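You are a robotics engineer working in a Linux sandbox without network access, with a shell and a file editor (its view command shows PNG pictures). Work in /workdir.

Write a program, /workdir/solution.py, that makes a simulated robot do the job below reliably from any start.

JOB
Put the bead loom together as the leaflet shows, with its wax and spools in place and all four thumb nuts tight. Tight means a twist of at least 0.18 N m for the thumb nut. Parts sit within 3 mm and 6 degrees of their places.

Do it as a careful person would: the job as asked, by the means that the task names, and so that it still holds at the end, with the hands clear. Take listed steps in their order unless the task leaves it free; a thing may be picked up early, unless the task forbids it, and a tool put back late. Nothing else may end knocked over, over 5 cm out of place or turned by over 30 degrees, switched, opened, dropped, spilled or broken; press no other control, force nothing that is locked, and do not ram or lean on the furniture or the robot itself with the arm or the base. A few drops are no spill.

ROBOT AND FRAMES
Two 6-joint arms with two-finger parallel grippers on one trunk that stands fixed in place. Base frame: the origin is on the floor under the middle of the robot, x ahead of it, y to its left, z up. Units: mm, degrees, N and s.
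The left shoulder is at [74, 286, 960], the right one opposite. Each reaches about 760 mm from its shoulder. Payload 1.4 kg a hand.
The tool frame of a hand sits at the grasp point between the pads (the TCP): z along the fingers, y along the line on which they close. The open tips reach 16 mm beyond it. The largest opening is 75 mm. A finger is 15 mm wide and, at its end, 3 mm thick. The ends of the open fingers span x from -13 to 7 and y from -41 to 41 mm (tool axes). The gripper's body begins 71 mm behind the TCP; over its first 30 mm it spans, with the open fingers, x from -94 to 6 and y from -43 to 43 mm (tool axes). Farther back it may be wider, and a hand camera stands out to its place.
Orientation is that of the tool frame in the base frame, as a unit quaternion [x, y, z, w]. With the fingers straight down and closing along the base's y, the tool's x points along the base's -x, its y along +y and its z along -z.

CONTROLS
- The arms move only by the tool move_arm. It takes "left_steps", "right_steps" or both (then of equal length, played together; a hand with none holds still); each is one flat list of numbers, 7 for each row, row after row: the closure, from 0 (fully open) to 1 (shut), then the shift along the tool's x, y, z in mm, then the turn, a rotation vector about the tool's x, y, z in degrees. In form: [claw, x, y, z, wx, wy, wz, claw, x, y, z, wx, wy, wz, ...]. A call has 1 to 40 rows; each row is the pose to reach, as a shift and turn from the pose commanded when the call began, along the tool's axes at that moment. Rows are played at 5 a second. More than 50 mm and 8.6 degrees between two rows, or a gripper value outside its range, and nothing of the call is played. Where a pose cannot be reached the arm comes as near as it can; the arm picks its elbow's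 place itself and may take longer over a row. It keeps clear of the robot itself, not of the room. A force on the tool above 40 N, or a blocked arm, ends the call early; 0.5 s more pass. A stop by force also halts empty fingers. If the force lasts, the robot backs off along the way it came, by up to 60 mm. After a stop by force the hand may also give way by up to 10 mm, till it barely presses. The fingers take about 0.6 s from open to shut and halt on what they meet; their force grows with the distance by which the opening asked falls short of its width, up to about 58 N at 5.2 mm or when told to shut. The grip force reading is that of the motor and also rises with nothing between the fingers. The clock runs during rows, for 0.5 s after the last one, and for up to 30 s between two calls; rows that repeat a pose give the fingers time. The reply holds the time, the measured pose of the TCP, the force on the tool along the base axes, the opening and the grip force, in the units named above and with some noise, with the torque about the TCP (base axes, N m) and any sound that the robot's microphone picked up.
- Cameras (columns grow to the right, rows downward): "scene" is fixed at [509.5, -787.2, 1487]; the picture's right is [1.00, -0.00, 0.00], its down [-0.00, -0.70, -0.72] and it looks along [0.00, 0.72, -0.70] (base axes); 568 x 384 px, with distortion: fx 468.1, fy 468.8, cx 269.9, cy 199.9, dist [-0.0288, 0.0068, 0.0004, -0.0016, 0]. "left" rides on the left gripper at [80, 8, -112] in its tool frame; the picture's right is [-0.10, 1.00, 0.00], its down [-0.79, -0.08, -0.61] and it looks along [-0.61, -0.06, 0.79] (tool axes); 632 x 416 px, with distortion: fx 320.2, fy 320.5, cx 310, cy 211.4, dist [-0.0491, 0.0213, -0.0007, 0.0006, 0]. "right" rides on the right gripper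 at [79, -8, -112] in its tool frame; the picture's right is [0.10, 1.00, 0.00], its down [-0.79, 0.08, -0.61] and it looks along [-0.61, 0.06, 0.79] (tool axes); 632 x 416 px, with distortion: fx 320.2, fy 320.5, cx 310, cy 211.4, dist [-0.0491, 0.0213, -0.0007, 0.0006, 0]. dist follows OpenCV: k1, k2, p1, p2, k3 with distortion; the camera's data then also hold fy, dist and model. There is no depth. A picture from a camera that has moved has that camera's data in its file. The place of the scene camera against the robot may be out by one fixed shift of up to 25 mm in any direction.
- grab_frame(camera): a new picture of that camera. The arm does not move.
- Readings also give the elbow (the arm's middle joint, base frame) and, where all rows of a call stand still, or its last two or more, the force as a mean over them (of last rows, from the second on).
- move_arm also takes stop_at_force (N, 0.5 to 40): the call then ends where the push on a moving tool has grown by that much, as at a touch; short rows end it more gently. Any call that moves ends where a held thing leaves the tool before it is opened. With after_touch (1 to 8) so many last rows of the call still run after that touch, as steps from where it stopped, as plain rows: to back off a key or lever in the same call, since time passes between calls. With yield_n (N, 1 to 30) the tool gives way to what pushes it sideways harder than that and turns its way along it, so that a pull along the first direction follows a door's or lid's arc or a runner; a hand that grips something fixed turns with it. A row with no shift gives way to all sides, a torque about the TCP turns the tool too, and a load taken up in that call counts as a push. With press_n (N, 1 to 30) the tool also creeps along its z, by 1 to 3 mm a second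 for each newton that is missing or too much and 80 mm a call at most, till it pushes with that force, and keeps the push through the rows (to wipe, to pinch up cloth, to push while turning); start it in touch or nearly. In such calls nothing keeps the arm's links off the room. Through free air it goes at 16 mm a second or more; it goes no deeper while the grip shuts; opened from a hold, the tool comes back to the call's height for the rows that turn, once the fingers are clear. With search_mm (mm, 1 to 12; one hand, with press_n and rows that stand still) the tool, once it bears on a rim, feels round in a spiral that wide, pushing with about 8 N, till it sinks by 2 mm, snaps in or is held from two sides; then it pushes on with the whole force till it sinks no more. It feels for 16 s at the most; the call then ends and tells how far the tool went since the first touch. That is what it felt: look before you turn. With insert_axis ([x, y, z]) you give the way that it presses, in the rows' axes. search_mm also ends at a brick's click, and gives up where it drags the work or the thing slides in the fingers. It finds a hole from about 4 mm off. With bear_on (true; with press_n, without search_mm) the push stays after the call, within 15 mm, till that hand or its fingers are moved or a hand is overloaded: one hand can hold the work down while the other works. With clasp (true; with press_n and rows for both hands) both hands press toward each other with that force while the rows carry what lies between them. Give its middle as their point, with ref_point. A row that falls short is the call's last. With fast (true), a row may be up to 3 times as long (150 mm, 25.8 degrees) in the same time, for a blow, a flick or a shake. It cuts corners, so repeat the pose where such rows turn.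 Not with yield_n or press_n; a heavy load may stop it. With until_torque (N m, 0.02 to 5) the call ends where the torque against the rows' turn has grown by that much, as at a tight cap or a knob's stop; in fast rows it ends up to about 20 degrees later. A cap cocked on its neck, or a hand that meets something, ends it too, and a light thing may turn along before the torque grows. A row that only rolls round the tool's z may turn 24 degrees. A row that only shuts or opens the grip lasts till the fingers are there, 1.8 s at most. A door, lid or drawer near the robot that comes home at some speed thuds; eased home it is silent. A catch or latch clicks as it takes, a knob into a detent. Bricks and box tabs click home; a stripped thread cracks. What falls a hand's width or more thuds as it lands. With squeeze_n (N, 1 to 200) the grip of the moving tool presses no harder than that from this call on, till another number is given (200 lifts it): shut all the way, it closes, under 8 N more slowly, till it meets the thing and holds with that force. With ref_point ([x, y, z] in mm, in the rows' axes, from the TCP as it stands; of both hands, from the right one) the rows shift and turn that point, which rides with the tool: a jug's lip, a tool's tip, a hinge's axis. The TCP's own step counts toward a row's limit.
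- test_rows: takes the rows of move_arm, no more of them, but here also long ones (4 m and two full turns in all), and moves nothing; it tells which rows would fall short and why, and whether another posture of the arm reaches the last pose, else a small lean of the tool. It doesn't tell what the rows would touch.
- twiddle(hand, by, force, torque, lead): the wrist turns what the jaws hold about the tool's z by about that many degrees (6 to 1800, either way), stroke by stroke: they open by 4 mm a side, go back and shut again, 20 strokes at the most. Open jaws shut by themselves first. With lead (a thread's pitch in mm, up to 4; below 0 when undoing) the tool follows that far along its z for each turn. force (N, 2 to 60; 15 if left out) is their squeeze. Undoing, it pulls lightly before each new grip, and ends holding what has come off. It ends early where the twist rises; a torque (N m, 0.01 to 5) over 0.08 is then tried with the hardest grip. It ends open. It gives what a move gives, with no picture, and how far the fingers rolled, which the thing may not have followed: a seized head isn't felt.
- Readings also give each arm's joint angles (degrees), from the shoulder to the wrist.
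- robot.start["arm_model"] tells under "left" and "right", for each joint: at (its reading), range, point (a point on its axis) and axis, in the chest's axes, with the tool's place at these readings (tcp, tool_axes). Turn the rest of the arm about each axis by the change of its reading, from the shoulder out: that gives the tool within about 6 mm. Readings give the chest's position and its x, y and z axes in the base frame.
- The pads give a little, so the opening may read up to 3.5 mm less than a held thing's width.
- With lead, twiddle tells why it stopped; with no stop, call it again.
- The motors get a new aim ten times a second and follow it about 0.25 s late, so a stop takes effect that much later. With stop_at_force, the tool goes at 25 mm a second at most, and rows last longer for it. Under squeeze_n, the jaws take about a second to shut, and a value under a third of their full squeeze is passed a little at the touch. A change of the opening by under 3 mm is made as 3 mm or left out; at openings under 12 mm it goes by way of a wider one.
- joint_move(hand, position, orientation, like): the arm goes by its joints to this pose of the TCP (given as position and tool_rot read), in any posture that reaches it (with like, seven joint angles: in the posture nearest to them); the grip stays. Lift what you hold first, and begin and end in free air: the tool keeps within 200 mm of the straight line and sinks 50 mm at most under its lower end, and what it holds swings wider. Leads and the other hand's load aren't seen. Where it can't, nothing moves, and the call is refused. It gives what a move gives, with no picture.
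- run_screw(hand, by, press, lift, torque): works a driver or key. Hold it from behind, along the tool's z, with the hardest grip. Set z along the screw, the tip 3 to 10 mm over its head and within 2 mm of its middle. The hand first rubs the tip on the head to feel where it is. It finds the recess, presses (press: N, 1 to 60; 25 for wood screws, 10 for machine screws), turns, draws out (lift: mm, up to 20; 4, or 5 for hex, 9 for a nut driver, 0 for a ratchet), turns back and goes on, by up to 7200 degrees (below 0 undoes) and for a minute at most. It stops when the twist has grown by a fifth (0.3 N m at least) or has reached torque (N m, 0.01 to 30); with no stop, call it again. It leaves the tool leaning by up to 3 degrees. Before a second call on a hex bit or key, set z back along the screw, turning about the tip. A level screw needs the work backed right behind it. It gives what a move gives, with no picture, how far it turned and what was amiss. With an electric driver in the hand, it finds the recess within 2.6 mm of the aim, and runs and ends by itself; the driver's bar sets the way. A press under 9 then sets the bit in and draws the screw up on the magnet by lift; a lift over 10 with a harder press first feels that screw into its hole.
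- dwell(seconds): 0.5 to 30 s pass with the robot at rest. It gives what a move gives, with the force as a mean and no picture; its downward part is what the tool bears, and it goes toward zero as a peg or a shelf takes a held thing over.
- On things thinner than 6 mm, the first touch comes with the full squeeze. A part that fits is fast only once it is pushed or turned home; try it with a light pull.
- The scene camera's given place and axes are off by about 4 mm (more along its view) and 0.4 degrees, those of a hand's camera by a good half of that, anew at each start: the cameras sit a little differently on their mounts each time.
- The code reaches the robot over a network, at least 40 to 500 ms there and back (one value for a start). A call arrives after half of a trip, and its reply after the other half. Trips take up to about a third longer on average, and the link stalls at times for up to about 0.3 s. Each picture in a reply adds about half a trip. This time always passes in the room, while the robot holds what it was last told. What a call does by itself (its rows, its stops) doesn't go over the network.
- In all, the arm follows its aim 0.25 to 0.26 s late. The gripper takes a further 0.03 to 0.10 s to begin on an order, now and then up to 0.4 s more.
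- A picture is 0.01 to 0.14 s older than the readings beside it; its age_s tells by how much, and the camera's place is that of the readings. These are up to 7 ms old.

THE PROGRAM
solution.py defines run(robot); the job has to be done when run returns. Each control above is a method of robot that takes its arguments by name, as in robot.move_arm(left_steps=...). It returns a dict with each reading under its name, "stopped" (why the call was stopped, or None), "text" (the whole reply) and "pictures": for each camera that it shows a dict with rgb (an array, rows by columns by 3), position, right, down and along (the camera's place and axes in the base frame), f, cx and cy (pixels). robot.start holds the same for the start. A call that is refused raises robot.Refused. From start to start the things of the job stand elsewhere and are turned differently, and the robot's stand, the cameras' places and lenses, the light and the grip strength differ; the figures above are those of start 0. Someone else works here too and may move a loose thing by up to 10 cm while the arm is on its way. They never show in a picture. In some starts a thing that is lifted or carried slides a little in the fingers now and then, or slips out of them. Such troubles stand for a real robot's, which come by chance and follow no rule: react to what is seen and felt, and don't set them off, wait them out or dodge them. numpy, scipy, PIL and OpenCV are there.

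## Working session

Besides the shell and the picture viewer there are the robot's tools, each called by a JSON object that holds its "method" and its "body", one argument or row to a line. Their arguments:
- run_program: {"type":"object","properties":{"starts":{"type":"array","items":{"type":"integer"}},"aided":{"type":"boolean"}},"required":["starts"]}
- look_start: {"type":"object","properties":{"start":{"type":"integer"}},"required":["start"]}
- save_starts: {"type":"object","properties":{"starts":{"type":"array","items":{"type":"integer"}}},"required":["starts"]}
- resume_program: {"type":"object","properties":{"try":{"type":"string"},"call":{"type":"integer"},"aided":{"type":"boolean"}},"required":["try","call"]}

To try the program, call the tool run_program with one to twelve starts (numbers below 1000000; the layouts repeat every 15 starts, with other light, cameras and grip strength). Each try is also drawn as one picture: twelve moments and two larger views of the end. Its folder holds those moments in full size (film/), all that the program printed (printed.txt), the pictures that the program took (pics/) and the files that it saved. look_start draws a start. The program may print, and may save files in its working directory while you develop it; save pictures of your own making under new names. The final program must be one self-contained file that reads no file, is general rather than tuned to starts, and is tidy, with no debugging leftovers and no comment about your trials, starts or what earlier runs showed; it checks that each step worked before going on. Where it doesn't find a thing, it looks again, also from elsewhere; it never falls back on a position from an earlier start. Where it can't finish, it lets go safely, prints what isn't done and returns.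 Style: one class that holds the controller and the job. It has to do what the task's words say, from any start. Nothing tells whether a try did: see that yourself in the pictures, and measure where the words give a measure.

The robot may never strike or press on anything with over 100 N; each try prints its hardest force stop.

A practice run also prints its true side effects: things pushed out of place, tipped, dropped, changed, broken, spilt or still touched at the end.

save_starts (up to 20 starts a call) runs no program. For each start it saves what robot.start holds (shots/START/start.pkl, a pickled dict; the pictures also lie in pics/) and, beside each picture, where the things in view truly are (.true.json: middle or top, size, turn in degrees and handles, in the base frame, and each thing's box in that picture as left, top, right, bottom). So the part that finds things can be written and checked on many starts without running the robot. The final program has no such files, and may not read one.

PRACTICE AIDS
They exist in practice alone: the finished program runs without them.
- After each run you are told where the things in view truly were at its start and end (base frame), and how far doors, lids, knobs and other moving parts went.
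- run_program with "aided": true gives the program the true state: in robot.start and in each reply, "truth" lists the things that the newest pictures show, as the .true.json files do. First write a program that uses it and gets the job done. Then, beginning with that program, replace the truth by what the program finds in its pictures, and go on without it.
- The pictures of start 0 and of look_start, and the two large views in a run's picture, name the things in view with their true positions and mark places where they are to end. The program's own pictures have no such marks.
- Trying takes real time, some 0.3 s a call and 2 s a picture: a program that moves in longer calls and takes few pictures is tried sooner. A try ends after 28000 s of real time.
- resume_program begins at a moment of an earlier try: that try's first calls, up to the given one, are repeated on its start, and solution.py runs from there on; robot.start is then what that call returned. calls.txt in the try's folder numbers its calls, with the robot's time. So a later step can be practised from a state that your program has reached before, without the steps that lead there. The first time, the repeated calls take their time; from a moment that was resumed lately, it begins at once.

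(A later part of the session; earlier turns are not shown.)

```bash
cd /workdir && wc -l src/*.py && cat src/60_motion.py
```

```text
   221 src/10_geometry.py
   338 src/20_shapes.py
   177 src/30_matching.py
   372 src/40_filter.py
   513 src/50_planning.py
   105 src/55_dropped.py
   583 src/60_motion.py
  2309 total


# ---------------------------------------------------------------------------------------- robot

STEPS = ("wax", "spool", "side", "roller", "comb", "nut")
ON_TABLE = [kind for kind in COUNTS if kind != "roller"]
SQUEEZE = dict(wax=18.0, spool=22.0, side=50.0, roller=35.0, comb=40.0, nut=30.0)
NUT_SQUEEZE, SEATED_TORQUE, TIGHT_TORQUE, LAST_STROKE = 46.0, 0.24, 0.26, 56.0
# A dying shake of the joints, which leaves each in the middle of its friction.
SHAKE = np.outer([1, -0.8, 0.6, -0.45, 0.3, -0.15, 0], [0.5, 0.5, -0.6, 1, 1, 1])
# Where to try next when a part doesn't find its way in: along the pads and across them.
WANDER = ((0, 0), (0, 0), (-2.5, 0), (2.5, 0), (0, 2), (0, -2), (-5, 0), (5, 0))


class Setback(Exception):
    """A step didn't go as planned; it may be tried again."""


class Deadlock(Exception):
    """Trying again is of no use."""


class LoomBuilder:
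    """Holds the controller and the job."""

    def __init__(self, robot):
        self.robot, self.reply = robot, robot.start
        self.world = new_world(robot.start)
        self.aims = dict(self.world.read)
        self.openings = dict.fromkeys(HANDS, FULL_OPENING)
        self.searches = dict.fromkeys(COUNTS, 0)
        self.errand = (None, None)

    # ------------------------------------------------------------------------------------ moving

    def play(self, hand, aims, openings=None, **options):
        """Moves through poses as the arm reads them; tells whether it came through without a stop."""
        aims = np.array(aims).reshape(-1, 4, 4)
        openings = np.broadcast_to(self.openings[hand] if openings is None else openings, len(aims))
        while len(aims):
            rows = np.c_[1 - openings / FULL_OPENING, untwist(inverse(self.aims[hand]) @ aims)][:40]
            count = np.argmax(np.append(np.linalg.norm(rows[:, 4:], axis=1) > 165, True))
            self.reply = self.robot.move_arm(**{hand + "_steps": rows[:count].ravel().tolist()}, **options)
            note_readings(self.world, self.reply)
            self.aims[hand], self.openings[hand] = aims[count - 1], openings[count - 1]
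            if self.reply["stopped"] or "out of reach" in self.reply["text"]:
                self.aims[hand] = self.world.read[hand]
                return False
            aims, openings = aims[count:], openings[count:]
        return True

    def grip(self, hand, opening, **options):
        self.play(hand, [self.aims[hand]] * 2, opening, **options)

    def grips(self, hand, part):
        """Tells whether the fingers stand as far apart as when they hold the part."""
        return abs(self.world.opening[hand] + 1 - hold_on(part.model)[0]) < 4.5

    def held(self, hand):
        return next((part for part in self.world.parts if part.known and part.parent == hand), None)

    def travel(self, hand, goal, opening=None, past=()):
        """Takes the tool through free air to a true pose, past what stands about and any further solids."""
        world, load, self.errand = self.world, self.held(hand), (hand, goal)
        opening = self.openings[hand] if opening is None else opening
        points = hand_points(max(opening, world.opening[hand]))
        if load:
            points = np.vstack([points, carry(seen_from(world, hand, load), part_points(load.model))])
        maps = height_maps(world, extra=past)
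        corners = route(world, hand, maps, points, self.aims[hand], reading_for(world, hand, goal))
        if corners is None:
            raise Setback("there is no clear way for the hand")
        legs = [joint_path(world.arms[hand], leg, 26.0 if load else 42.0, 8.0) for leg in zip(corners, corners[1:])]
        if not self.play(hand, np.concatenate([np.concatenate([leg, leg[-1:]]) for leg in legs])[:-1], opening):
            raise Setback("the arm was stopped on its way")

    def slide(self, hand, goal, step=12.0, shake=0.0):
        """Takes the tool straight to a true pose, and shakes it there if asked."""
        arm, self.errand = self.world.arms[hand], (hand, goal)
        aims = blend(self.aims[hand], reading_for(self.world, hand, goal), step)
        if shake:
            aims = np.concatenate([aims, forward(arm, joints_for(arm, aims[-1])[0] + shake * SHAKE)[0]])
        if not self.play(hand, aims):
            raise Setback("the arm was stopped")

    def settle(self, hand, goal):
        """Brings the tool to rest at a true pose in free air; what it then lacks is made up for from here on."""
        for _ in range(3):
            self.slide(hand, goal, shake=1.0)
            miss = untwist(inverse(self.aims[hand]) @ self.world.read[hand])
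            if np.linalg.norm(miss[:3]) > 4 and self.reply[hand + "_contact_force"][2] > 5:
                raise Setback("the hand bears on something")
            self.aims[hand] = self.aims[hand] @ twist(0.7 * miss)
            if np.linalg.norm(miss[:3]) < 3.5 and np.linalg.norm(miss[3:]) < 1.2:
                return

    def reach(self, hand, goal, leeway=1.5):
        """Takes the tool straight down to a true pose; where friction holds it off, it comes down anew."""
        self.slide(hand, goal, 8.0)
        for allowed in (leeway, 2.8, 3.5):
            miss = goal[:3, 3] - where(self.world, hand)[:3, 3]
            if np.linalg.norm(miss) > allowed:
                self.play(hand, shift(np.clip(0.85 * miss, -6, 6) + np.outer([6, 6, 0], Z)) @ self.aims[hand])

    def above(self, hand, goal, height, way=Z):
        """The pose that far over the goal, or as far as the arm can."""
        raised = shift(np.linspace(0, height, 12)[:, None] * way / way[2]) @ goal
        slack = slack_at(self.world, hand, raised)
        fine = (slack > 1.5) & (np.minimum.accumulate(slack) > min(slack[0], 0) - 4)
        return raised[np.flatnonzero(fine).max(initial=0)]

    def stance(self, hand, swivel, radius, height, lean):
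        """A pose in free air, swivelled outwards as far as walls allow; it leans more if the wrist needs that."""
        world, yaws = self.world, (swivel - np.arange(0, 60, 5.0)) * (1 if hand == "left" else -1)
        spots = standing(*world.arms[hand].base[:2], yaws, height) @ shift(radius * X)
        tools = spots[:, None] @ pointing(0, lean + np.arange(0, 30, 2.0))
        tools = tools[:, np.argmax(slack_at(world, hand, tools[0]) > 3)]
        return tools[np.argmax(room(height_maps(world), tools, hand_points(FULL_OPENING)))]

    def park(self, hand, past=()):
        goal = self.stance(hand, 45, 250, 1000, 0)
        if np.linalg.norm((goal - where(self.world, hand))[:3, 3]) > 40:
            self.travel(hand, goal, past=past)

    def make_way_for(self, hand):
        self.park(other_hand(hand))

    # ------------------------------------------------------------------------------------ seeing

    def look(self, camera, kinds=(), picture=None):
        """Takes a picture, follows the known parts in it and looks for missed ones and those of the given kinds."""
        world = self.world
        view = prepare(world, picture or self.robot.grab_frame(camera=camera)["pictures"][camera], camera)
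        if camera in world.unmounted and not self.held(camera) and fit_fingers(world, view, camera):
            world.unmounted.remove(camera)
        follow_parts(world, view)
        missed = [part.kind for part in world.parts if part.known and part.parent is None and part.fit and part.misses]
        kinds = [kind for kind in {*kinds, *missed} if camera != "scene" or not SHAPES[kind].round]
        discover(world, view, kinds)
        for part in world.parts:
            if part.kind == "roller" and part.kind in kinds and part.misses and not part.known and camera != "scene":
                check_rest(world, view, part)
        map_table(world, view)
        return view

    def glance(self, hand, swivel, radius, height, kinds):
        self.make_way_for(hand)
        self.travel(hand, self.stance(hand, swivel, radius, height, -4), SHUT)
        self.look(hand, kinds)

    def look_over(self, kinds):
        """Looks at the whole table, with the arms out of the way."""
        for hand in HANDS:
            self.park(hand)
        self.look("scene", kinds)

    def survey(self):
        """Looks for the parts from over the table."""
        world = self.world
        for hand, swivels in (("left", (-45, -15, 20)), ("right", (-40, 0, 35))):
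            for swivel in swivels:
                with suppress(Setback):
                    self.glance(hand, swivel, 290, 975, ON_TABLE)
        self.look_over(ON_TABLE)
        for kind in ("bed", "rest"):
            self.search(kind, lambda: getattr(world, kind).known)
        with suppress(Setback):
            self.search("nut", lambda: all(part.known for part in world.parts if part.kind == "nut"))
        for roller, slot in zip([part for part in world.parts if part.kind == "roller"], REST_SLOTS):
            set_part(world, roller, world.rest, slot, [3, 0.7, 0.5, 0, 0.3, 0.5])

    def look_at(self, hand, point, roll, kinds, distance=310.0, lean=-12.0):
        """Looks past the fingers at a point; the hand leans more or keeps farther off if it has to."""
        world, choices = self.world, np.array(list(product(np.arange(lean, 46, 2.0), distance + np.arange(0, 91, 30))))
        leans, distances = choices[np.argsort(choices @ [1, 0.5], kind="stable")].T
        aims = world.mounts[hand][:3, 3] + distances[:, None] * unit(np.array([-0.35, 0.0, 1.0]))
        tools = shift(point) @ pointing(bearing(world.arms[hand], point), leans, roll) @ shift(-aims)
        clear = room(height_maps(world), tools, hand_points(SHUT)) == len(MARGINS)
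        tools = tools[clear & (slack_at(world, hand, tools) > 6)]
        if not len(tools):
            raise Setback("the hand can't get there to look")
        self.make_way_for(hand)
        self.travel(hand, tools[0], SHUT)
        return self.look(hand, kinds)

    def scan(self, hand, point, roll, kind):
        """Looks for a kind of part round a point; what may be a dropped one is looked at again from close by."""
        world, view = self.world, self.look_at(hand, point, roll, [kind])
        part = next((part for part in world.parts if part.kind == kind and part.dropped and not part.known), None)
        find = part and find_dropped(world, view, kind)
        for lean, share, swing in ((14, 1, 0), (-12, 0.7, 0), (0, 0, 60)) if find else ():
            with suppress(Setback):
                point, length = find.middle[:3, 3], find.model.body[0]
                broadside = wrap(2 * (bearing(world.arms[hand], point) + 90 - heading(find.middle))) / 2
                swing += share * (broadside if length > 30 else roll)
                view = self.look_at(hand, point, swing, [], 200 + length, lean)
                closer = find_dropped(world, view, kind)
                if closer and closer.sure:
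                    return adopt(world, view, part, closer)
                find = closer or find

    def search(self, kind, found):
        """Looks for a kind of part from one place after another, first where one was lost."""
        if found():
            return
        world, roll = self.world, (0, 50, -50)[self.searches[kind] % 3]
        unknown = [part for part in world.parts if part.kind == kind and not part.known]
        lost, table = [where(world, part)[:2, 3] for part in unknown if part.misses], GROUND[world.bare][:, :2]
        spots = [np.array([x, y]) for x in (300.0, 470.0, 640.0) for y in (-90, 90, -270, 270, -450, 450, -630, 630)]
        spots = [spot for spot in spots if np.count_nonzero(np.abs(table - spot).max(axis=1) < 90) > 12]
        if lost:
            spots = lost + sorted(spots, key=lambda spot: np.linalg.norm(spot - lost[0]))
        for number, spot in enumerate(spots):
            empty = [hand for hand in HANDS if not self.held(hand)]
            empty.sort(key=lambda hand: np.linalg.norm(world.arms[hand].base[:2] - spot))
            for hand in empty[:2 if number < 5 else 1]:
                with suppress(Setback):
                    self.scan(hand, np.append(spot, TABLE), roll, kind)
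                if found():
                    return
        self.searches[kind] += 1
        self.look_over([kind])
        if not found():
            count_as_dropped(world, kind)
            raise (Setback if self.searches[kind] < 3 else Deadlock)(f"a {kind} can't be found")

    def confirm_bed(self):
        """Tells whether the last picture showed the bed where it should be; if not, finds it anew."""
        bed = self.world.bed
        if not bed.fit or bed.fit.count < 80 or bed.fit.support > 0.36:
            return True
        lose(self.world, bed)
        self.look_over(["bed"])
        self.search("bed", lambda: bed.known)
        return False

    def watch_load(self, move):
        """Makes sure that the part is still in the hand, and measures how it sits there."""
        if not self.grips(move.hand, move.part):
            let_fall(self.world, move.part)
            raise Setback(f"the {move.part.kind} isn't in the hand")
        self.look(move.hand)

    # --------------------------------------------------------------------------- taking and placing

    def approach(self, move):
        """Brings the fingers down to the part, looking twice on the way; returns the pose that they were to take."""
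        world, hand, part = self.world, move.hand, move.part
        planned, clear = where(world, part) @ move.take, max(part.model.body[3], 14.0)
        way = way_out(planned) if part.kind == "roller" and move.grip is not None else Z
        self.make_way_for(hand)
        self.travel(hand, self.above(hand, planned, clear + 45, way), move.opening)
        for height in (clear + 8, None):
            loosen(world, part, on_table(2.0, 0.1 if part.model.round else 1.5))
            self.look(hand, [part.kind] if part.parent is None else [])
            if part.misses:
                lose(world, part)
                raise Setback(f"the {part.kind} isn't where it was")
            goal = where(world, part) @ move.take
            change = untwist(inverse(planned) @ goal)
            if np.linalg.norm(change[:3]) > 15 or np.linalg.norm(change[3:]) > 8:
                raise Setback(f"the {part.kind} stands elsewhere")
            if height:
                self.settle(hand, self.above(hand, goal, height, way))
        self.reach(hand, goal)
        return goal

    def drag(self, move):
        """Draws the part along the table and looks where it has got to."""
        world, hand, part = self.world, move.hand, move.part
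        self.approach(move)
        lose(world, part, move.place)
        self.slide(hand, move.place @ move.take, 7.0)
        self.slide(hand, self.above(hand, move.place @ move.take, 50))
        self.search(part.kind, lambda: part.known)
< truncated lines 285-295 >
...askew, 0.5, 1.0, 1.5, 1.0, 1.0])
        part.dropped = False

    def take(self, move):
        """Grips the part and lifts it clear."""
        self.seize(move, self.approach(move))
        self.lift(move.hand, move.part)
        self.watch_load(move)

    def lift(self, hand, part):
        """Raises a gripped part; one that reaches under the arms' platform is first drawn out sideways."""
        tool = where(self.world, hand)
        covered = PLATFORM_TOP[:, 0].max() + 12 - carry(where(self.world, part), part.model.corners)[:, 0].min()
        if covered > 0:
            across = tool[:3, 1] * [1, 1, 0] / tool[0, 1] if abs(tool[0, 1]) > 0.6 else X
            self.slide(hand, shift(18 * Z) @ tool, 6.0)
            tool = shift(covered * across) @ tool
            self.slide(hand, shift(18 * Z) @ tool, 8.0)
        self.slide(hand, self.above(hand, tool, max(part.model.body[3], 14.0) + 30), 10.0)

    def tool_for(self, move, height=0.0):
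        """The tool's pose that holds the part, as it now sits in the hand, this far over its place."""
        world = self.world
        tools = alike_tools(move.part.model, seen_from(world, move.hand, move.part))
        tool = tools[np.argmax(np.einsum("nij,ij->n", tools[:, :3, :3], move.put[:3, :3]))]
        return shift(height * Z) @ where(world, move.parent) @ move.place @ tool

    def departure(self, move):
        return departure(move.part.model, where(self.world, move.part), where(self.world, move.parent) @ move.place)

    def check_hold(self, move):
        """Makes sure that the hand can still set the part in its place, however it has slid in the fingers."""
        world, tool = self.world, self.tool_for(move)
        slid = untwist(inverse(where(world, move.parent) @ move.place @ move.put) @ tool)
        points = hand_points(move.width + 7)
        if np.abs(slid).max() > 5 and np.isinf(effort(world, move.hand, height_maps(world), tool, points, 20)):
            raise Setback(f"the {move.part.kind} has slid too far in the fingers")

    def bring(self, move):
        """Carries the part over its place and lowers it; where it stands on a rim, tries again a little aside."""
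        entry = ENTRY[move.part.kind] if move.parent else 0.0
        closing = unit((move.place @ move.put)[:3, 1] * [1, 1, 0])
        for along, across in WANDER:
            aim = changed(move, place=shift(along * np.cross(closing, Z) + across * closing) @ move.place)
            if self.hover(aim, entry):
                if self.lower(aim, entry) or move.parent is None:
                    return
                height = entry + 20 - self.departure(aim)[1]
                self.slide(move.hand, self.above(move.hand, where(self.world, move.hand), height), 6.0)
        raise Setback(f"the {move.part.kind} doesn't go into its place")

    def hover(self, move, entry):
        """Brings the part to rest just over its way in; tells whether the bed stood where it was believed to."""
        world, hand = self.world, move.hand
        self.check_hold(move)
        high = self.above(hand, self.tool_for(move), entry + 28)
        if apart(high, where(world, hand)) > 15:
            self.travel(hand, high)
        loosen(world, world.bed, on_table(1.0, 0.3))
        self.watch_load(move)
        if not self.confirm_bed() or apart(self.tool_for(move), high) > 25:
            return False
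        for _ in range(3):
            self.check_hold(move)
            self.settle(hand, self.above(hand, self.tool_for(move), entry + 12))
            self.watch_load(move)
            if self.departure(move)[0] < 2.5:
                break
        return True

    def lower(self, move, entry):
        """Lets the part down under a light push, steering and shaking it in; tells whether it came home."""
        world, trim, lowest, stalls = self.world, np.zeros(3), np.inf, 0
        while True:
            miss = (where(world, move.part) - where(world, move.parent) @ move.place)[:3, 3]
            height, aside, entered = miss[2], miss * [1, 1, 0], miss[2] < entry - 3
            lowest, stalls = (height, 0) if height < lowest - 1.5 else (lowest, stalls + 1)
            if height < 1.2 or (stalls > 1 and height < np.clip(entry / 2, 3, 4)):
                return True
            if stalls > (7 if entered else 2):
                return False
            if not entered or (stalls and np.linalg.norm(aside) > 1.5):
                trim = np.clip(trim - 0.7 * aside, -6, 6)
            level = max(height - (15 if entered else 7.5 + stalls / 2), -4.5 - stalls)
            self.slide(move.hand, shift(trim) @ self.tool_for(move, level), 3.5, 0.8 + stalls / 8 if stalls else 0.0)
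            if stalls % 2:
                loosen(world, world.bed, on_table(0.5, 0.2))
                self.watch_load(move)

    def release(self, move):
        """Lets go, backs off and checks that the part sits where it should."""
        world, hand, part = self.world, move.hand, move.part
        self.grip(hand, move.width + 9)
        hand_over(world, part, move.parent)
        loosen(world, part, [1, 1, 1, 2, 2, 1])
        loosen(world, world.bed, on_table(1.0, 0.5))
        if part.model.fall:
            let_fall(world, part)
        tool = where(world, hand)
        self.slide(hand, self.above(hand, tool, max(part.model.body[3], 14.0) + 25, way_out(tool)), 12.0)
        self.look(hand)
        if move.parent is None:
            return
        for roll in (0, 60, -60):
            if part.seen and sits(world, part, move.place):
                return fit_in(world, part, move.place)
            loosen(world, part, [1.5, 1.5, 1.5, 3, 3, 2])
            with suppress(Setback):
                self.look_at(hand, where(world, part)[:3, 3], roll, [])
        let_fall(world, part)
        raise Setback(f"the {part.kind} doesn't sit in its place")

    def set_aside(self, hand):
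        """Puts what the hand holds on a free spot of the table."""
        move = plan_set_down(self.world, hand, self.held(hand))
        if not np.isfinite(move.cost):
            raise Setback(f"there is no free spot for the {self.held(hand).kind}")
        self.bring(move)
        self.release(move)

    def pass_on(self, giver):
        """Holds a fallen part out in the air, and takes it by its top with the other hand."""
        def solids():
            return [carry(where(world, giver), hull) for hull in hand_hulls(world.opening[giver])]

        world, part, taker = self.world, self.held(giver), other_hand(giver)
        move = plan_pass(world, giver, part)
        if not np.isfinite(move.cost):
            raise Setback(f"the {part.kind} can't be passed on")
        self.travel(giver, move.place @ seen_from(world, part, giver))
        self.watch_load(changed(move, hand=giver))
        self.travel(taker, where(world, part) @ move.take @ shift(-RUN_UP * Z), move.opening,
                    solids() + [carry(where(world, part), part.model.corners)])
        for back in (65, 32, 0):
            self.look(taker)
            if not part.seen:
                raise Setback(f"the {part.kind} can't be seen in the other hand")
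            goal = where(world, part) @ move.take @ shift(-back * Z)
            (self.settle if back else self.reach)(taker, goal)
        part.model = SHAPES[part.kind]
        self.seize(move, goal)
        self.grip(giver, min(world.opening[giver] + 24, FULL_OPENING))
        self.slide(giver, where(world, giver) @ shift(-RUN_UP / 2 * Z))
        self.slide(taker, goal @ shift(-RUN_UP * Z))
        self.watch_load(move)
        self.park(taker, solids())
        self.park(giver)

    def carry_out(self, move):
        """Drags or carries a part as planned; one that has fallen is set down the right way up, or nearer to that."""
        part = move.part
        if not np.isfinite(move.cost):
            lose(self.world, part)
            raise Setback(f"a {part.kind} can't be reached")
        if move.grip is None:
            return self.drag(move)
        self.take(move)
        if not part.model.fall:
            self.bring(move)
            return self.release(move)
        if not SHAPES[part.kind].round:
            self.pass_on(move.hand)
        self.set_aside(part.parent)

    def recover(self):
        """After a setback: raises the hands and empties them."""
        world = self.world
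        for hand in HANDS:
            load = self.held(hand)
            if load and not self.grips(hand, load):
                let_fall(world, load)
            if not self.held(hand) and self.openings[hand] == 0:
                self.grip(hand, min(world.opening[hand] + 12, FULL_OPENING))
            tool = where(world, hand)
            if tool[2, 3] < TABLE + 150:
                self.settle(hand, self.above(hand, tool, TABLE + 160 - tool[2, 3]))
            if self.held(hand):
                self.set_aside(hand)

    # ---------------------------------------------------------------------------------- thumb nuts

    def stroke(self, hand, nut, tools, squeeze, last):
        """Grips a nut, turns it along the tool poses and swings the open fingers back.

        A running stroke ends where the twist rises; a last stroke goes on while the fingers slip.
        Tells whether the nut resisted.
        """
        world = self.world
        loosen(world, world.bed, on_table(0.7, 0.4))
        loosen(world, nut, [0, 0, 0.3, 0, 0, 0])
        self.look(hand)
        tools = shift(-1.5 * Z) @ where(world, nut) @ (tools[:int(LAST_STROKE / STROKE_STEP) + 1] if last else tools)
        self.reach(hand, tools[0], 2.8)
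        self.grip(hand, 0.0, squeeze_n=squeeze)
        rows, resisted = reading_for(world, hand, shift(-Z) @ tools[:0:-2 if last else -4][::-1]), False
        if self.grips(hand, nut):
            through = self.play(hand, rows) if last else self.play(hand, rows, until_torque=SEATED_TORQUE, fast=True)
            resisted = through and self.reply[hand + "_wrist_torque"][2] > TIGHT_TORQUE if last else not through
        done = np.argmax(np.einsum("nij,ij->n", tools[:, :3, :3], where(world, hand)[:3, :3]))
        resisted = resisted and self.grips(hand, nut)
        nut.turned += done * STROKE_STEP * self.grips(hand, nut)
        nut.base[2, 3] = seats("nut")[0][2, 3] - min(nut.turned / 360 * NUT_PITCH, NUT_TRAVEL)
        back = reading_for(world, hand, shift(6 * Z) @ tools[:done + 1:6][::-1])
        if not self.play(hand, [self.aims[hand], *back], NUT_OPENING, fast=True):
            raise Setback("the hand was stopped at a nut")
        return resisted

    def tighten(self, nut):
        """Runs a nut down its stud and draws it tight; both the count of its turns and the twist have to show that."""
        world, full = self.world, 360 * NUT_TRAVEL / NUT_PITCH
        seat = standing(*nut.base[:2, 3], 0, seats("nut")[0][2, 3] - NUT_TRAVEL)
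        plan = strokes_for(world, height_maps(world, [nut]), where(world, world.bed) @ seat)
        hand, span, resisted = plan.hand, (len(plan.tools) - 1) * STROKE_STEP, 0
        if span < 36:
            raise Setback("a nut can't be reached for turning")
        self.make_way_for(hand)
        self.travel(hand, self.above(hand, where(world, nut) @ plan.tools[0], 30), NUT_OPENING)
        self.look(hand)
        if not self.confirm_bed():
            raise Setback("the bed stands elsewhere")
        self.settle(hand, self.above(hand, where(world, nut) @ plan.tools[0], 14))
        for number in range(10 + int(1.2 * max(full - nut.turned, 0) / span)):
            overdue = nut.turned > full + 200
            last = resisted > 0 or (overdue and number % 2 == 1)
            squeeze = 200.0 if overdue else NUT_SQUEEZE
            resisted = resisted + 1 if self.stroke(hand, nut, plan.tools, squeeze, last) else 0
            if last and resisted and (nut.turned > full + 20 or resisted > 3):
                fit_in(world, nut, seat)
                return self.slide(hand, self.above(hand, where(world, hand), 30))
        raise Setback("a nut doesn't come tight")

    # ------------------------------------------------------------------------------------ the job

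    def advance(self, kind):
        """Does the next thing for this step of the leaflet; tells whether there was any."""
        world = self.world
        parts = [part for part in world.parts if part.kind == kind]
        slack = [part for part in parts if part.parent is world.bed]
        sought = [part for part in parts if part.dropped and not part.known] or parts
        fallen = [part for part in parts if part.known and part.model.fall]
        if not world.bed.known:
            self.search("bed", lambda: world.bed.known)
        elif slack:
            self.tighten(slack[0])
        elif sought and not any(part.known for part in sought):
            self.search(kind, lambda: any(part.known for part in sought))
        elif fallen:
            self.carry_out(plan_pick(world, fallen[0]))
        elif parts:
            self.carry_out((kind == "side" and plan_clearing(world)) or plan_move(world, kind))
        else:
            return False
        return True

    def persist(self, action, patience):
        """Repeats an action till it has nothing more to do, or has gone wrong too often."""
        setbacks, troubled = 0, False
        for _ in range(6 * patience):
            try:
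                if troubled:
                    self.recover()
                troubled = False
                if not action():
                    return
            except (Setback, self.robot.Refused) as setback:
                setbacks, troubled = setbacks + 1, True
                print(f"Setback: {setback}.")
                self.world.mishaps.append(self.errand)
                if setbacks > patience:
                    raise
        raise Deadlock("a step doesn't come to an end")

    def undone(self):
        """What is still missing from the loom."""
        world = self.world
        missing = [f"{len(free_seats(world, kind))} x {kind} not in place" for kind in STEPS if free_seats(world, kind)]
        slack = sum(part.kind == "nut" for part in world.parts)
        return missing + [f"{slack} x nut not tight"] * (slack > 0)

    def build(self):
        for camera in ("scene", *HANDS):
            self.look(camera, ON_TABLE, self.robot.start["pictures"][camera])
        try:
            self.persist(self.survey, 3)
            for kind in STEPS:
                self.persist(lambda: self.advance(kind), 4 + 2 * COUNTS[kind])
        except (Setback, Deadlock, self.robot.Refused) as setback:
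            print(f"Giving up: {setback}.")
        for action in (self.recover, lambda: self.park("left"), lambda: self.park("right")):
            try:
                action()
            except (Setback, self.robot.Refused) as setback:
                print(f"While withdrawing: {setback}.")
        print("Not done: " + "; ".join(self.undone()) + "." if self.undone() else "The loom is assembled.")


def run(robot):
    LoomBuilder(robot).build()
```

View /workdir/v/a.png

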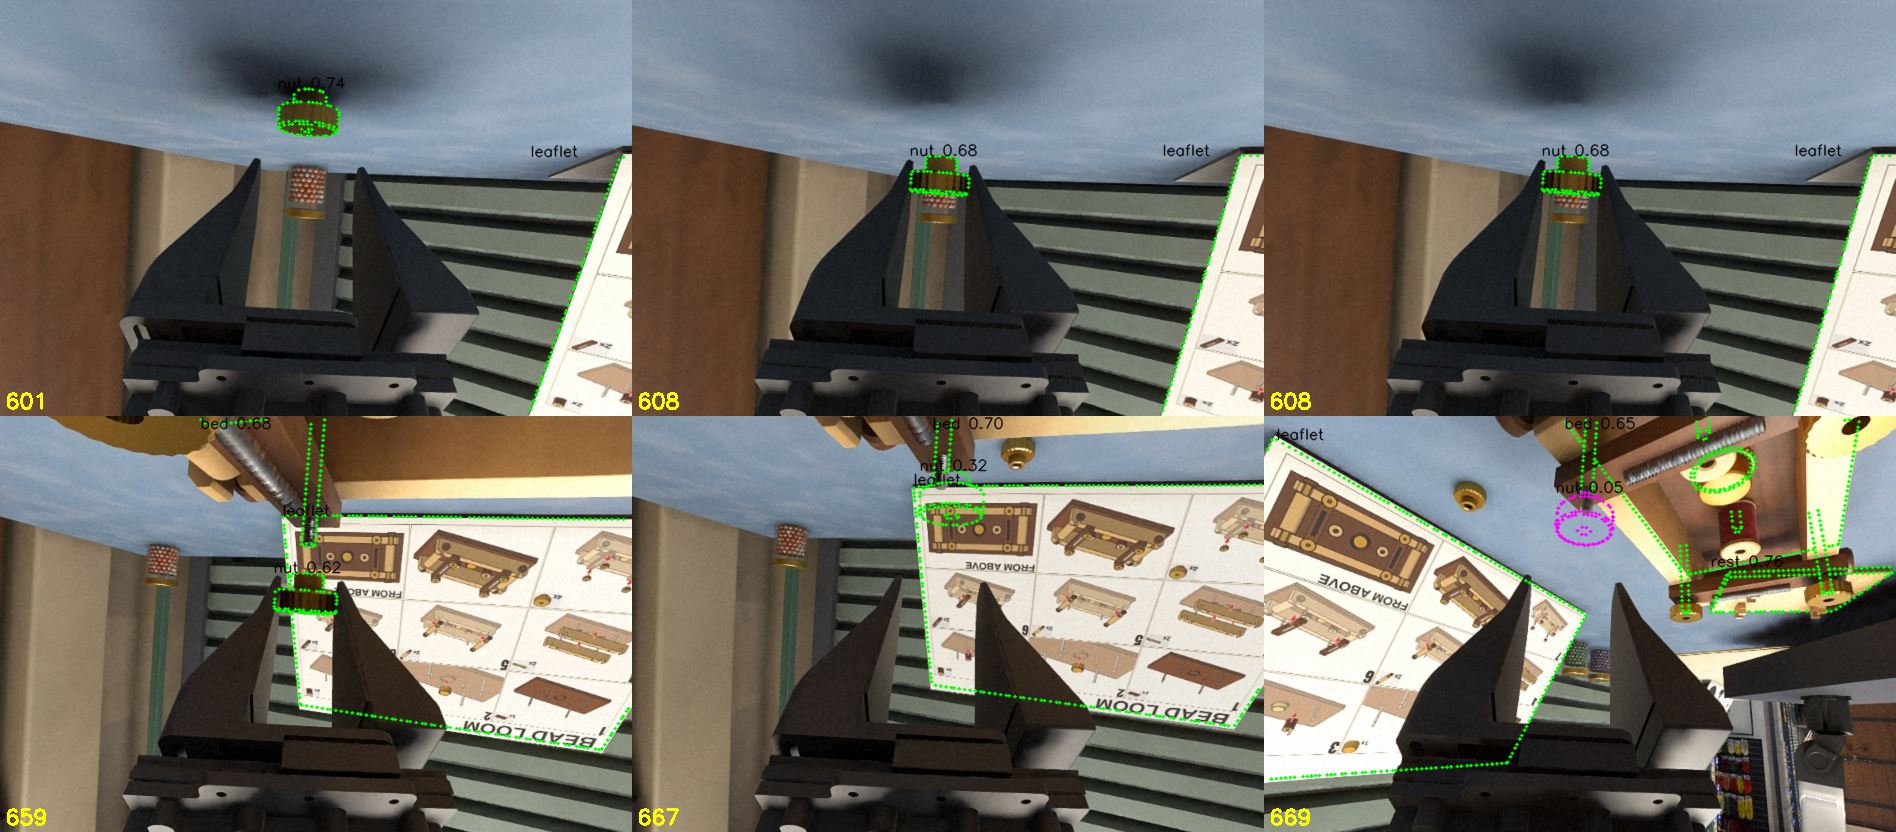

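```bash
cd /workdir && sed -n 280,300p src/60_motion.py && cat src/40_filter.py
```

```text
        miss = untwist(inverse(where(world, hand)) @ goal) * [1, 0, 1, 0, 1, 0]
        self.grip(hand, 0.0, squeeze_n=SQUEEZE[part.kind])
        if part.dropped and not self.grips(hand, part):
            let_fall(world, part)
            raise Setback(f"the fingers have missed the {part.kind}")
        askew = abs(move.take[0, 1]) if part.kind == "comb" else 0.0
        set_part(world, part, hand, twist(miss) @ inverse(move.grip), [1.0 + 10 * askew, 0.5, 1.0, 1.5, 1.0, 1.0])
        part.dropped = False

    def take(self, move):
        """Grips the part and lifts it clear."""
        self.seize(move, self.approach(move))
        self.lift(move.hand, move.part)
        self.watch_load(move)

    def lift(self, hand, part):
        """Raises a gripped part; one that reaches under the arms' platform is first drawn out sideways."""
        tool = where(self.world, hand)
        covered = PLATFORM_TOP[:, 0].max() + 12 - carry(where(self.world, part), part.model.corners)[:, 0].min()
        if covered > 0:
            across = tool[:3, 1] * [1, 1, 0] / tool[0, 1] if abs(tool[0, 1]) > 0.6 else X


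# --------------------------------------------------------------------------------------- filter

COUNTS = dict(bed=1, leaflet=1, rest=1, side=2, comb=2, roller=2, spool=2, wax=1, nut=4)
SLOTS = dict(left=slice(0, 36), right=slice(36, 72), scene=slice(72, 78))
# How a part may slide between the pads, in its own axes.
SLIDE = np.array([1.0, 0.15, 1.0, 0.3, 1.5, 0.3])
# How far a hand may stray from where it is believed to be.
STRAY = np.array([4.0, 4.0, 4.0, 1.0, 1.0, 1.0])
GROUND = np.array([[[x, y, TABLE] for y in range(-900, 901, 10)] for x in range(100, 1001, 10)])


def on_table(millimetres, degrees):
    """The spread of a part that stands level."""
    return np.array([millimetres, millimetres, 0.15, 0.05, 0.05, degrees])


def new_world(start):
    """All that is believed: the arms' and cameras' errors, then six numbers for each part's pose."""
    spread = np.r_[ARM_SPREAD, ARM_SPREAD, 15, 15, 15, 0.4, 0.4, 0.4, np.zeros(6 * sum(COUNTS.values()))]
    mean = np.r_[ARM_ERRORS, ARM_ERRORS, np.zeros(len(spread) - 2 * len(ARM_ERRORS))]
    world = Record(mean=mean, cov=np.diag(spread ** 2), arms={hand: read_arm(start, hand) for hand in HANDS},
                   parts=[], fitted=[], read={}, opening={}, tints={}, mishaps=[], unmounted=list(HANDS),
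                   bare=np.zeros(GROUND.shape[:2], bool))
    note_readings(world, start)
    world.first_read = dict(world.read)
    world.mounts = {hand: inverse(world.read[hand]) @ read_picture(start["pictures"][hand]).given for hand in HANDS}
    world.mounts["scene"] = read_picture(start["pictures"]["scene"]).given
    for kind, count in COUNTS.items():
        for _ in range(count):
            first = SLOTS["scene"].stop + 6 * len(world.parts)
            world.parts.append(Record(kind=kind, model=SHAPES[kind], slot=slice(first, first + 6), parent=None,
                                      base=np.eye(4), known=False, seen=False, fit=None, misses=0,
                                      dropped=False, turned=0.0))
    world.bed, world.leaflet, world.rest = world.parts[:3]
    for hand in HANDS:
        trust_home(world, hand)
    return world


def trust_home(world, hand):
    """Takes in that an arm's errors nearly cancel where its hand hangs close in front of its shoulder."""
    arm = world.arms[hand]
    home = pose(pointing(0)[:3, :3], [300.0, arm.base[1], 985.0])
    absorb(world, lambda state: true_tool(arm, state[..., SLOTS[hand]], home),
           Record(pose=home, curvature=np.diag([1, 1, 1, 0, 0, 0]) / 3.0 ** 2, slope=np.zeros(6)))


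def note_readings(world, reply):
    """Takes in the arms' readings; the farther an arm has moved, the less its remainder tells."""
    for hand in HANDS:
        read = pose(Rotation.from_quat(reply[hand + "_tool_rot"]).as_matrix(), reply[hand + "_position"])
        way = untwist(inverse(world.read.get(hand, read)) @ read)
        kept = np.exp(-np.linalg.norm(way[:3]) / 250 - np.linalg.norm(way[3:]) / 50)
        slot = np.arange(len(world.mean))[SLOTS[hand]][REMAINDER]
        world.mean[slot] *= kept
        world.cov[slot] *= kept
        world.cov[:, slot] *= kept
        world.cov[slot, slot] += (1 - kept ** 2) * ARM_SPREAD[REMAINDER] ** 2
        world.read[hand], world.opening[hand] = read, reply[hand + "_grip_width"]


def where(world, thing, state=None):
    """The true pose of a part or of a hand's tool, as believed or for given states."""
    state = world.mean if state is None else state
    if thing is None:
        return np.eye(4)
    if isinstance(thing, str):
        return true_tool(world.arms[thing], state[..., SLOTS[thing]], world.read[thing])
    return where(world, thing.parent, state) @ thing.base @ twist(state[..., thing.slot])


def seen_from(world, frame, thing):
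    """The pose of a part or tool in the frame of another."""
    return inverse(where(world, frame)) @ where(world, thing)


def camera_pose(world, camera, state=None):
    """The true pose of a camera, as believed or for given states."""
    errors = (world.mean if state is None else state)[..., SLOTS[camera]]
    if camera == "scene":
        return world.mounts[camera] @ twist(errors)
    return where(world, camera, state) @ world.mounts[camera] @ twist(errors[..., MOUNT])


def to_camera(world, view):
    """What takes poses from the base frame into that of the view's camera."""
    return inverse(camera_pose(world, view.camera))


def in_view(world, view, thing, place=np.eye(4)):
    """The pose of a thing, or of a place on it, in the camera's frame, as a function of the state."""
    return lambda state: inverse(camera_pose(world, view.camera, state)) @ where(world, thing, state) @ place


def linearised(function, state):
    """A pose that depends on the state, and how it changes in its own axes (6 x n)."""
    poses = function(state + 0.001 * np.eye(len(state) + 1, len(state), -1))
    return poses[0], untwist(inverse(poses[0]) @ poses[1:]).T / 0.001


def set_part(world, part, parent, base, spread):
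    """Believes anew that a part has this pose in its parent's frame."""
    part.parent, part.base, part.known, part.misses = parent, base, True, 0
    world.mean[part.slot] = world.cov[part.slot] = world.cov[:, part.slot] = 0
    loosen(world, part, spread)


def loosen(world, part, spread):
    world.cov[part.slot, part.slot] += np.diag(np.square(spread))


def lose(world, part, last=None):
    """Gives up the belief in where a part is; its last place is kept as a hint."""
    set_part(world, part, None, where(world, part) if last is None else last, np.zeros(6))
    part.known, part.seen, part.misses = False, False, 1


def let_fall(world, part):
    """Believes that a part lies somewhere below, any way up."""
    lose(world, part)
    count_as_dropped(world, part.kind)


def count_as_dropped(world, kind):
    """From now on any unknown part of this kind is looked for as a dropped one."""
    for part in world.parts:
        part.dropped |= part.kind == kind and kind in ENTRY and not part.known


def hand_over(world, part, parent):
    """From now on the part moves with another parent; what is known of its pose is kept."""
    base, rates = linearised(lambda state: inverse(where(world, parent, state)) @ where(world, part, state), world.mean)
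    world.cov[part.slot] = rates @ world.cov
    world.cov[:, part.slot] = world.cov @ rates.T
    part.parent, part.base, world.mean[part.slot] = parent, base, 0


def fit_in(world, part, seat):
    """From now on the part sits on the bed and, unless it is a nut yet to be turned, counts as a piece of it."""
    set_part(world, part, world.bed, seat, [0.6, 0.6, 0.4, 0.2, 0.2, 0.2])
    if part.kind != "nut" or part.turned:
        world.parts = [other for other in world.parts if other is not part]
        world.fitted.append(part)
        world.bed.model = joined(world.bed.model, part.model, seat)


def absorb(world, relative, fit, limit=np.inf, bias=np.zeros(6)):
    """Takes in a match that may be off by the bias, unless its surprise is over the limit; tells whether it did."""
    state = world.mean
    for _ in range(3):
        predicted, rates = linearised(relative, state)
        miss = untwist(inverse(fit.pose) @ predicted) + rates @ (world.mean - state)
        spread = rates @ world.cov @ rates.T + np.outer(bias, bias)
        softened = np.linalg.inv(np.eye(6) + fit.curvature @ spread)
        pull = softened @ (fit.slope - fit.curvature @ miss)
        state = world.mean + world.cov @ rates.T @ pull
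    if pull @ spread @ pull > limit:
        return False
    world.mean = state
    world.cov = world.cov - world.cov @ rates.T @ softened @ fit.curvature @ rates @ world.cov
    world.cov = (world.cov + world.cov.T) / 2
    return True


def fit_fingers(world, view, hand):
    """Finds how the camera sits on its mount from where it sees its own fingers."""
    def relative(state):
        return inverse(world.mounts[hand] @ twist(state[..., SLOTS[hand]][..., MOUNT]))

    placed, rates = linearised(relative, world.mean)
    fit = match(unmasked(view), finger_shape(world.opening[hand]), placed, rates @ world.cov @ rates.T, [])
    return bool(fit and fit.support > 0.45 and absorb(world, relative, fit))


def prepare(world, picture, camera):
    """A picture with its colours sorted, and the hands and their platform masked out."""
    view = read_picture(picture)
    view.camera = camera
    if camera in HANDS:
        world.read[camera] = view.given @ inverse(world.mounts[camera])
    back = inverse(camera_pose(world, camera))
    hulls = [carry(back @ where(world, hand), hull) for hand in HANDS for hull in hand_hulls(world.opening[hand])]
    view.blocked = cv2.dilate(silhouette(view, hulls + [carry(back, PLATFORM_TOP)]), np.ones((5, 5), np.uint8)) > 0
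    if camera not in world.tints:
        world.tints[camera] = table_tint(view, inverse(back))
    sort_colours(view, world.tints[camera])
    return view


def map_table(world, view):
    """Notes where the view shows the bare table."""
    camera, ground = camera_pose(world, view.camera), GROUND.reshape(-1, 3)
    pixels = project(view, carry(inverse(camera), ground))
    seen = np.flatnonzero(in_sight(view, pixels) & (unit(camera[:3, 3] - ground)[:, 2] > 0.45))
    columns, rows = np.round(pixels[seen]).astype(int).T
    world.bare.flat[seen] |= view.colours["table"][rows, columns] > 0.9


def match_part(world, view, part, leeway):
    """Matches a part where it is believed to be, give or take the leeway."""
    def box(model, at):
        pixels = project(view, carry(at, model.corners))
        return pixels.min(axis=0) - 15, pixels.max(axis=0) + 15

    placed, rates = linearised(in_view(world, view, part), world.mean)
    back, (low, high), others = to_camera(world, view), box(part.model, placed), []
    for other in world.parts:
        if other.known and other is not part:
            at = back @ where(world, other)
            first, last = box(other.model, at)
            if (first < high).all() and (last > low).all():
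                others.append((other.model, at, part.parent not in HANDS and other.parent not in HANDS))
    search = "edges" if part.parent is not None or part.dropped or (part is world.bed and world.fitted) else "colours"
    return match(view, part.model, placed, rates @ world.cov @ rates.T + np.diag(np.square(leeway)), others, search)


def align_colours(world, view):
    """Where the camera's place among the parts is much in doubt, lays them all at once on the picture's colours."""
    parts = [part for part in world.parts if part.known and part.parent not in HANDS]
    if len(parts) < 2:
        return
    relative = in_view(world, view, parts[0])
    placed, rates = linearised(relative, world.mean)
    spread = rates @ world.cov @ rates.T
    if np.trace(spread[:3, :3]) < 12.0 ** 2:
        return
    layout = [(part.model, seen_from(world, parts[0], part)) for part in parts]
    placed = placed @ twist(coarse_search(placed, spread, lambda poses, _: sum(
        colour_fit(view, model, poses @ at).score for model, at in layout)))
    agreeing = [carry(at, model.inside) for model, at in layout if colour_fit(view, model, placed @ at).score > 0.4]
    if len(agreeing) > 1:
        points = np.vstack(agreeing)
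        change = pixel_change(view, placed, points[in_sight(view, project(view, carry(placed, points)))]).reshape(-1, 6)
        curvature = change.T @ change / len(change) / 2.0 ** 2
        absorb(world, relative, Record(pose=placed, curvature=curvature, slope=np.zeros(6)))


def align_edges(world, view, parts):
    """Where the edges of the parts in a hand's view fit badly, tries whether all fit after one shift of the hand."""
    back, fixed = to_camera(world, view), [part for part in parts if part.parent not in HANDS]
    solids = [(part.model, back @ where(world, part)) for part in parts]
    edges = [(visible_edges(view, model, at, solids, 7.0), at)
             for part, (model, at) in zip(parts, solids) if part.parent not in HANDS]
    if sum(len(found[0]) for found, _ in edges) < 60:
        return
    placed = back @ where(world, view.camera)
    points = np.vstack([carry(inverse(placed) @ at, found[0]) for found, at in edges])
    normals = np.vstack([found[2] for found, _ in edges])
    before = edge_fit(view, placed, points, normals, 2)
    if before > 0.52:
        return
    relative = in_view(world, view, fixed[0], seen_from(world, fixed[0], view.camera))
    rates = linearised(relative, world.mean)[1]
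    change = edge_search(view, placed, points, normals, rates @ world.cov @ rates.T + np.diag(np.square(STRAY)))
    placed = placed @ twist(change)
    if edge_fit(view, placed, points, normals, 2) > max(before + 0.08, 0.42):
        slopes = np.einsum("na,nai->ni", normals, pixel_change(view, placed, points))
        fit = Record(pose=placed, curvature=slopes.T @ slopes / len(slopes), slope=np.zeros(6))
        if not absorb(world, relative, fit, limit=9):
            slot = np.arange(len(world.mean))[SLOTS[view.camera]][REMAINDER]
            world.cov[slot, slot] += np.square(STRAY)
            absorb(world, relative, fit)


def follow_load(world, view, part):
    """Measures how a part sits in the hand: as before, unless it fits clearly better after a slide."""
    trials = [(doubt, match_part(world, view, part, doubt * SLIDE)) for doubt in (0.3, 2.0, 5.0)]
    trials = [(doubt, fit) for doubt, fit in trials if fit]
    if trials:
        usual = trials[0][1].count
        scores = [fit.support * min(fit.count / usual, 1) ** 0.5 - 0.012 * doubt for doubt, fit in trials]
        doubt, part.fit = trials[np.argmax(scores)]
        part.seen = part.fit.support > 0.33 and colour_fit(view, part.model, part.fit.pose).bare < 0.3
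        if part.seen:
            loosen(world, part, doubt * SLIDE)
            depth = np.r_[unit(inverse(part.fit.pose)[:3, 3]), 0, 0, 0]
            absorb(world, in_view(world, view, part), part.fit, bias=depth * (4 if part.model.round else 1))


def follow_parts(world, view):
    """Matches all known parts that the view should show, the largest first."""
    def area(part):
        hulls = hulls_at(part.model, to_camera(world, view) @ where(world, part))
        return np.count_nonzero(silhouette(view, hulls) & ~view.blocked) if part.known else 0

    align_colours(world, view)
    by_size = sorted(((area(part), part) for part in world.parts), key=lambda item: -item[0])
    if view.camera in HANDS:
        align_edges(world, view, [part for size, part in by_size if size >= 60 and part is not world.leaflet])
    for size, part in by_size:
        part.seen, part.fit = False, None
        if part.parent == view.camera:
            follow_load(world, view, part)
        if size < 60 or part.parent == view.camera or part is world.leaflet:
            part.seen |= part.known and part is world.leaflet
            continue
        leeway = STRAY if part.parent in HANDS else on_table(0.8, 0.5)
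        relative, part.fit = in_view(world, view, part), match_part(world, view, part, leeway)
        if not part.fit:
            continue
        colours = colour_fit(view, part.model, part.fit.pose)
        if part.fit.support > 0.3 and colours.bare < 0.3:
            if not absorb(world, relative, part.fit, limit=16):
                loosen(world, part, 2 * leeway)
                absorb(world, relative, part.fit)
            part.seen, part.misses = True, 0
        elif colours.seen > 0.5 and (colours.bare > 0.3 or part.fit.support < 0.2):
            part.misses += 1


def candidates(world, view, model, taken):
    """Where the view shows such a part on the table, outside the taken pixels."""
    kind, found = model.kind, []
    for place in likely_places(view, camera_pose(world, view.camera), model, taken):
        if kind in ("bed", "rest") and abs(wrap(heading(place) - heading(where(world, getattr(world, kind))))) > 90:
            place = place @ turn(Z, 180.0)
        placed, rates = linearised(in_view(world, view, None, place), world.mean)
        spread = rates @ world.cov @ rates.T + np.diag(on_table(3 + model.body[0] / 12, 5.0) ** 2)
        back = to_camera(world, view)
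        others = [(part.model, back @ where(world, part), False) for part in world.parts if part.seen]
        fit = match(view, model, placed, spread, others, "colours")
        if fit:
            colours = colour_fit(view, model, fit.pose)
            whole = colours.seen > (0.55 if kind in ("bed", "leaflet") else 0.85)
            distinct = kind == "leaflet" or (colours.other > 0.7 and colours.table > 0.35 and colours.bare < 0.15)
            if whole and distinct and fit.support > 0.5 and colours.own > 0.5:
                found.append(Record(model=model, place=place, fit=fit, quality=fit.support + colours.score))
    return found


def discover(world, view, kinds):
    """Looks for parts that aren't known yet, or aren't where they were believed to be."""
    def taken():
        back = to_camera(world, view)
        hulls = [hull for part in world.parts if part.seen for hull in hulls_at(part.model, back @ where(world, part))]
        return cv2.dilate(silhouette(view, hulls), np.ones((3, 3), np.uint8)) > 0

    def owner(find):
        free = [p for p in world.parts if p.kind == find.model.kind and not (p.seen or p.dropped or p.parent in HANDS)]
        away = {id(p): apart(where(world, p), find.place) for p in free if p.known}
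        close = [p for p in free if p.known and away[id(p)] < 20 + p.model.body[1]]
        missed = [p for p in free if p.known and p.misses and away[id(p)] < 150]
        return min(close or missed or [p for p in free if not p.known], key=lambda p: away.get(id(p), 0), default=None)

    for group in (["bed"], ["leaflet"], ["rest"], ["side"], ["comb", "roller"], ["spool", "wax", "nut"]):
        if not any(p.kind in group and p.kind in kinds and not (p.seen or p.dropped) for p in world.parts):
            continue
        models = [world.bed.model if kind == "bed" else SHAPES[kind]
                  for kind in group if kind in kinds or kind != "roller"]
        finds = [find for model in models for find in candidates(world, view, model, taken())]
        for find in sorted(finds, key=lambda find: -find.quality):
            covered = silhouette(view, [carry(find.fit.pose, hull) for hull in find.model.hulls]) > 0
            part = owner(find)
            if part is None or taken()[covered].mean() > 0.4:
                continue
            set_part(world, part, None, find.place, on_table(40.0, 0.1 if part.model.round else 15.0))
            absorb(world, in_view(world, view, part), find.fit)
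            part.seen, part.fit = True, find.fit


def check_rest(world, view, roller):
    """Looks whether a lost roller lies on the rest."""
    last = where(world, roller)
    for slot in vacant(world, "roller", world.rest, REST_SLOTS):
        set_part(world, roller, world.rest, slot, [3.0, 1.0, 0.7, 0.3, 0.5, 0.5])
        fit = match_part(world, view, roller, np.zeros(6))
        colours = fit and colour_fit(view, roller.model, fit.pose)
        if fit and fit.count > 40 and fit.support > 0.42 and colours.own > 0.5 and colours.seen > 0.6:
            return absorb(world, in_view(world, view, roller), fit)
    lose(world, roller, last)
```

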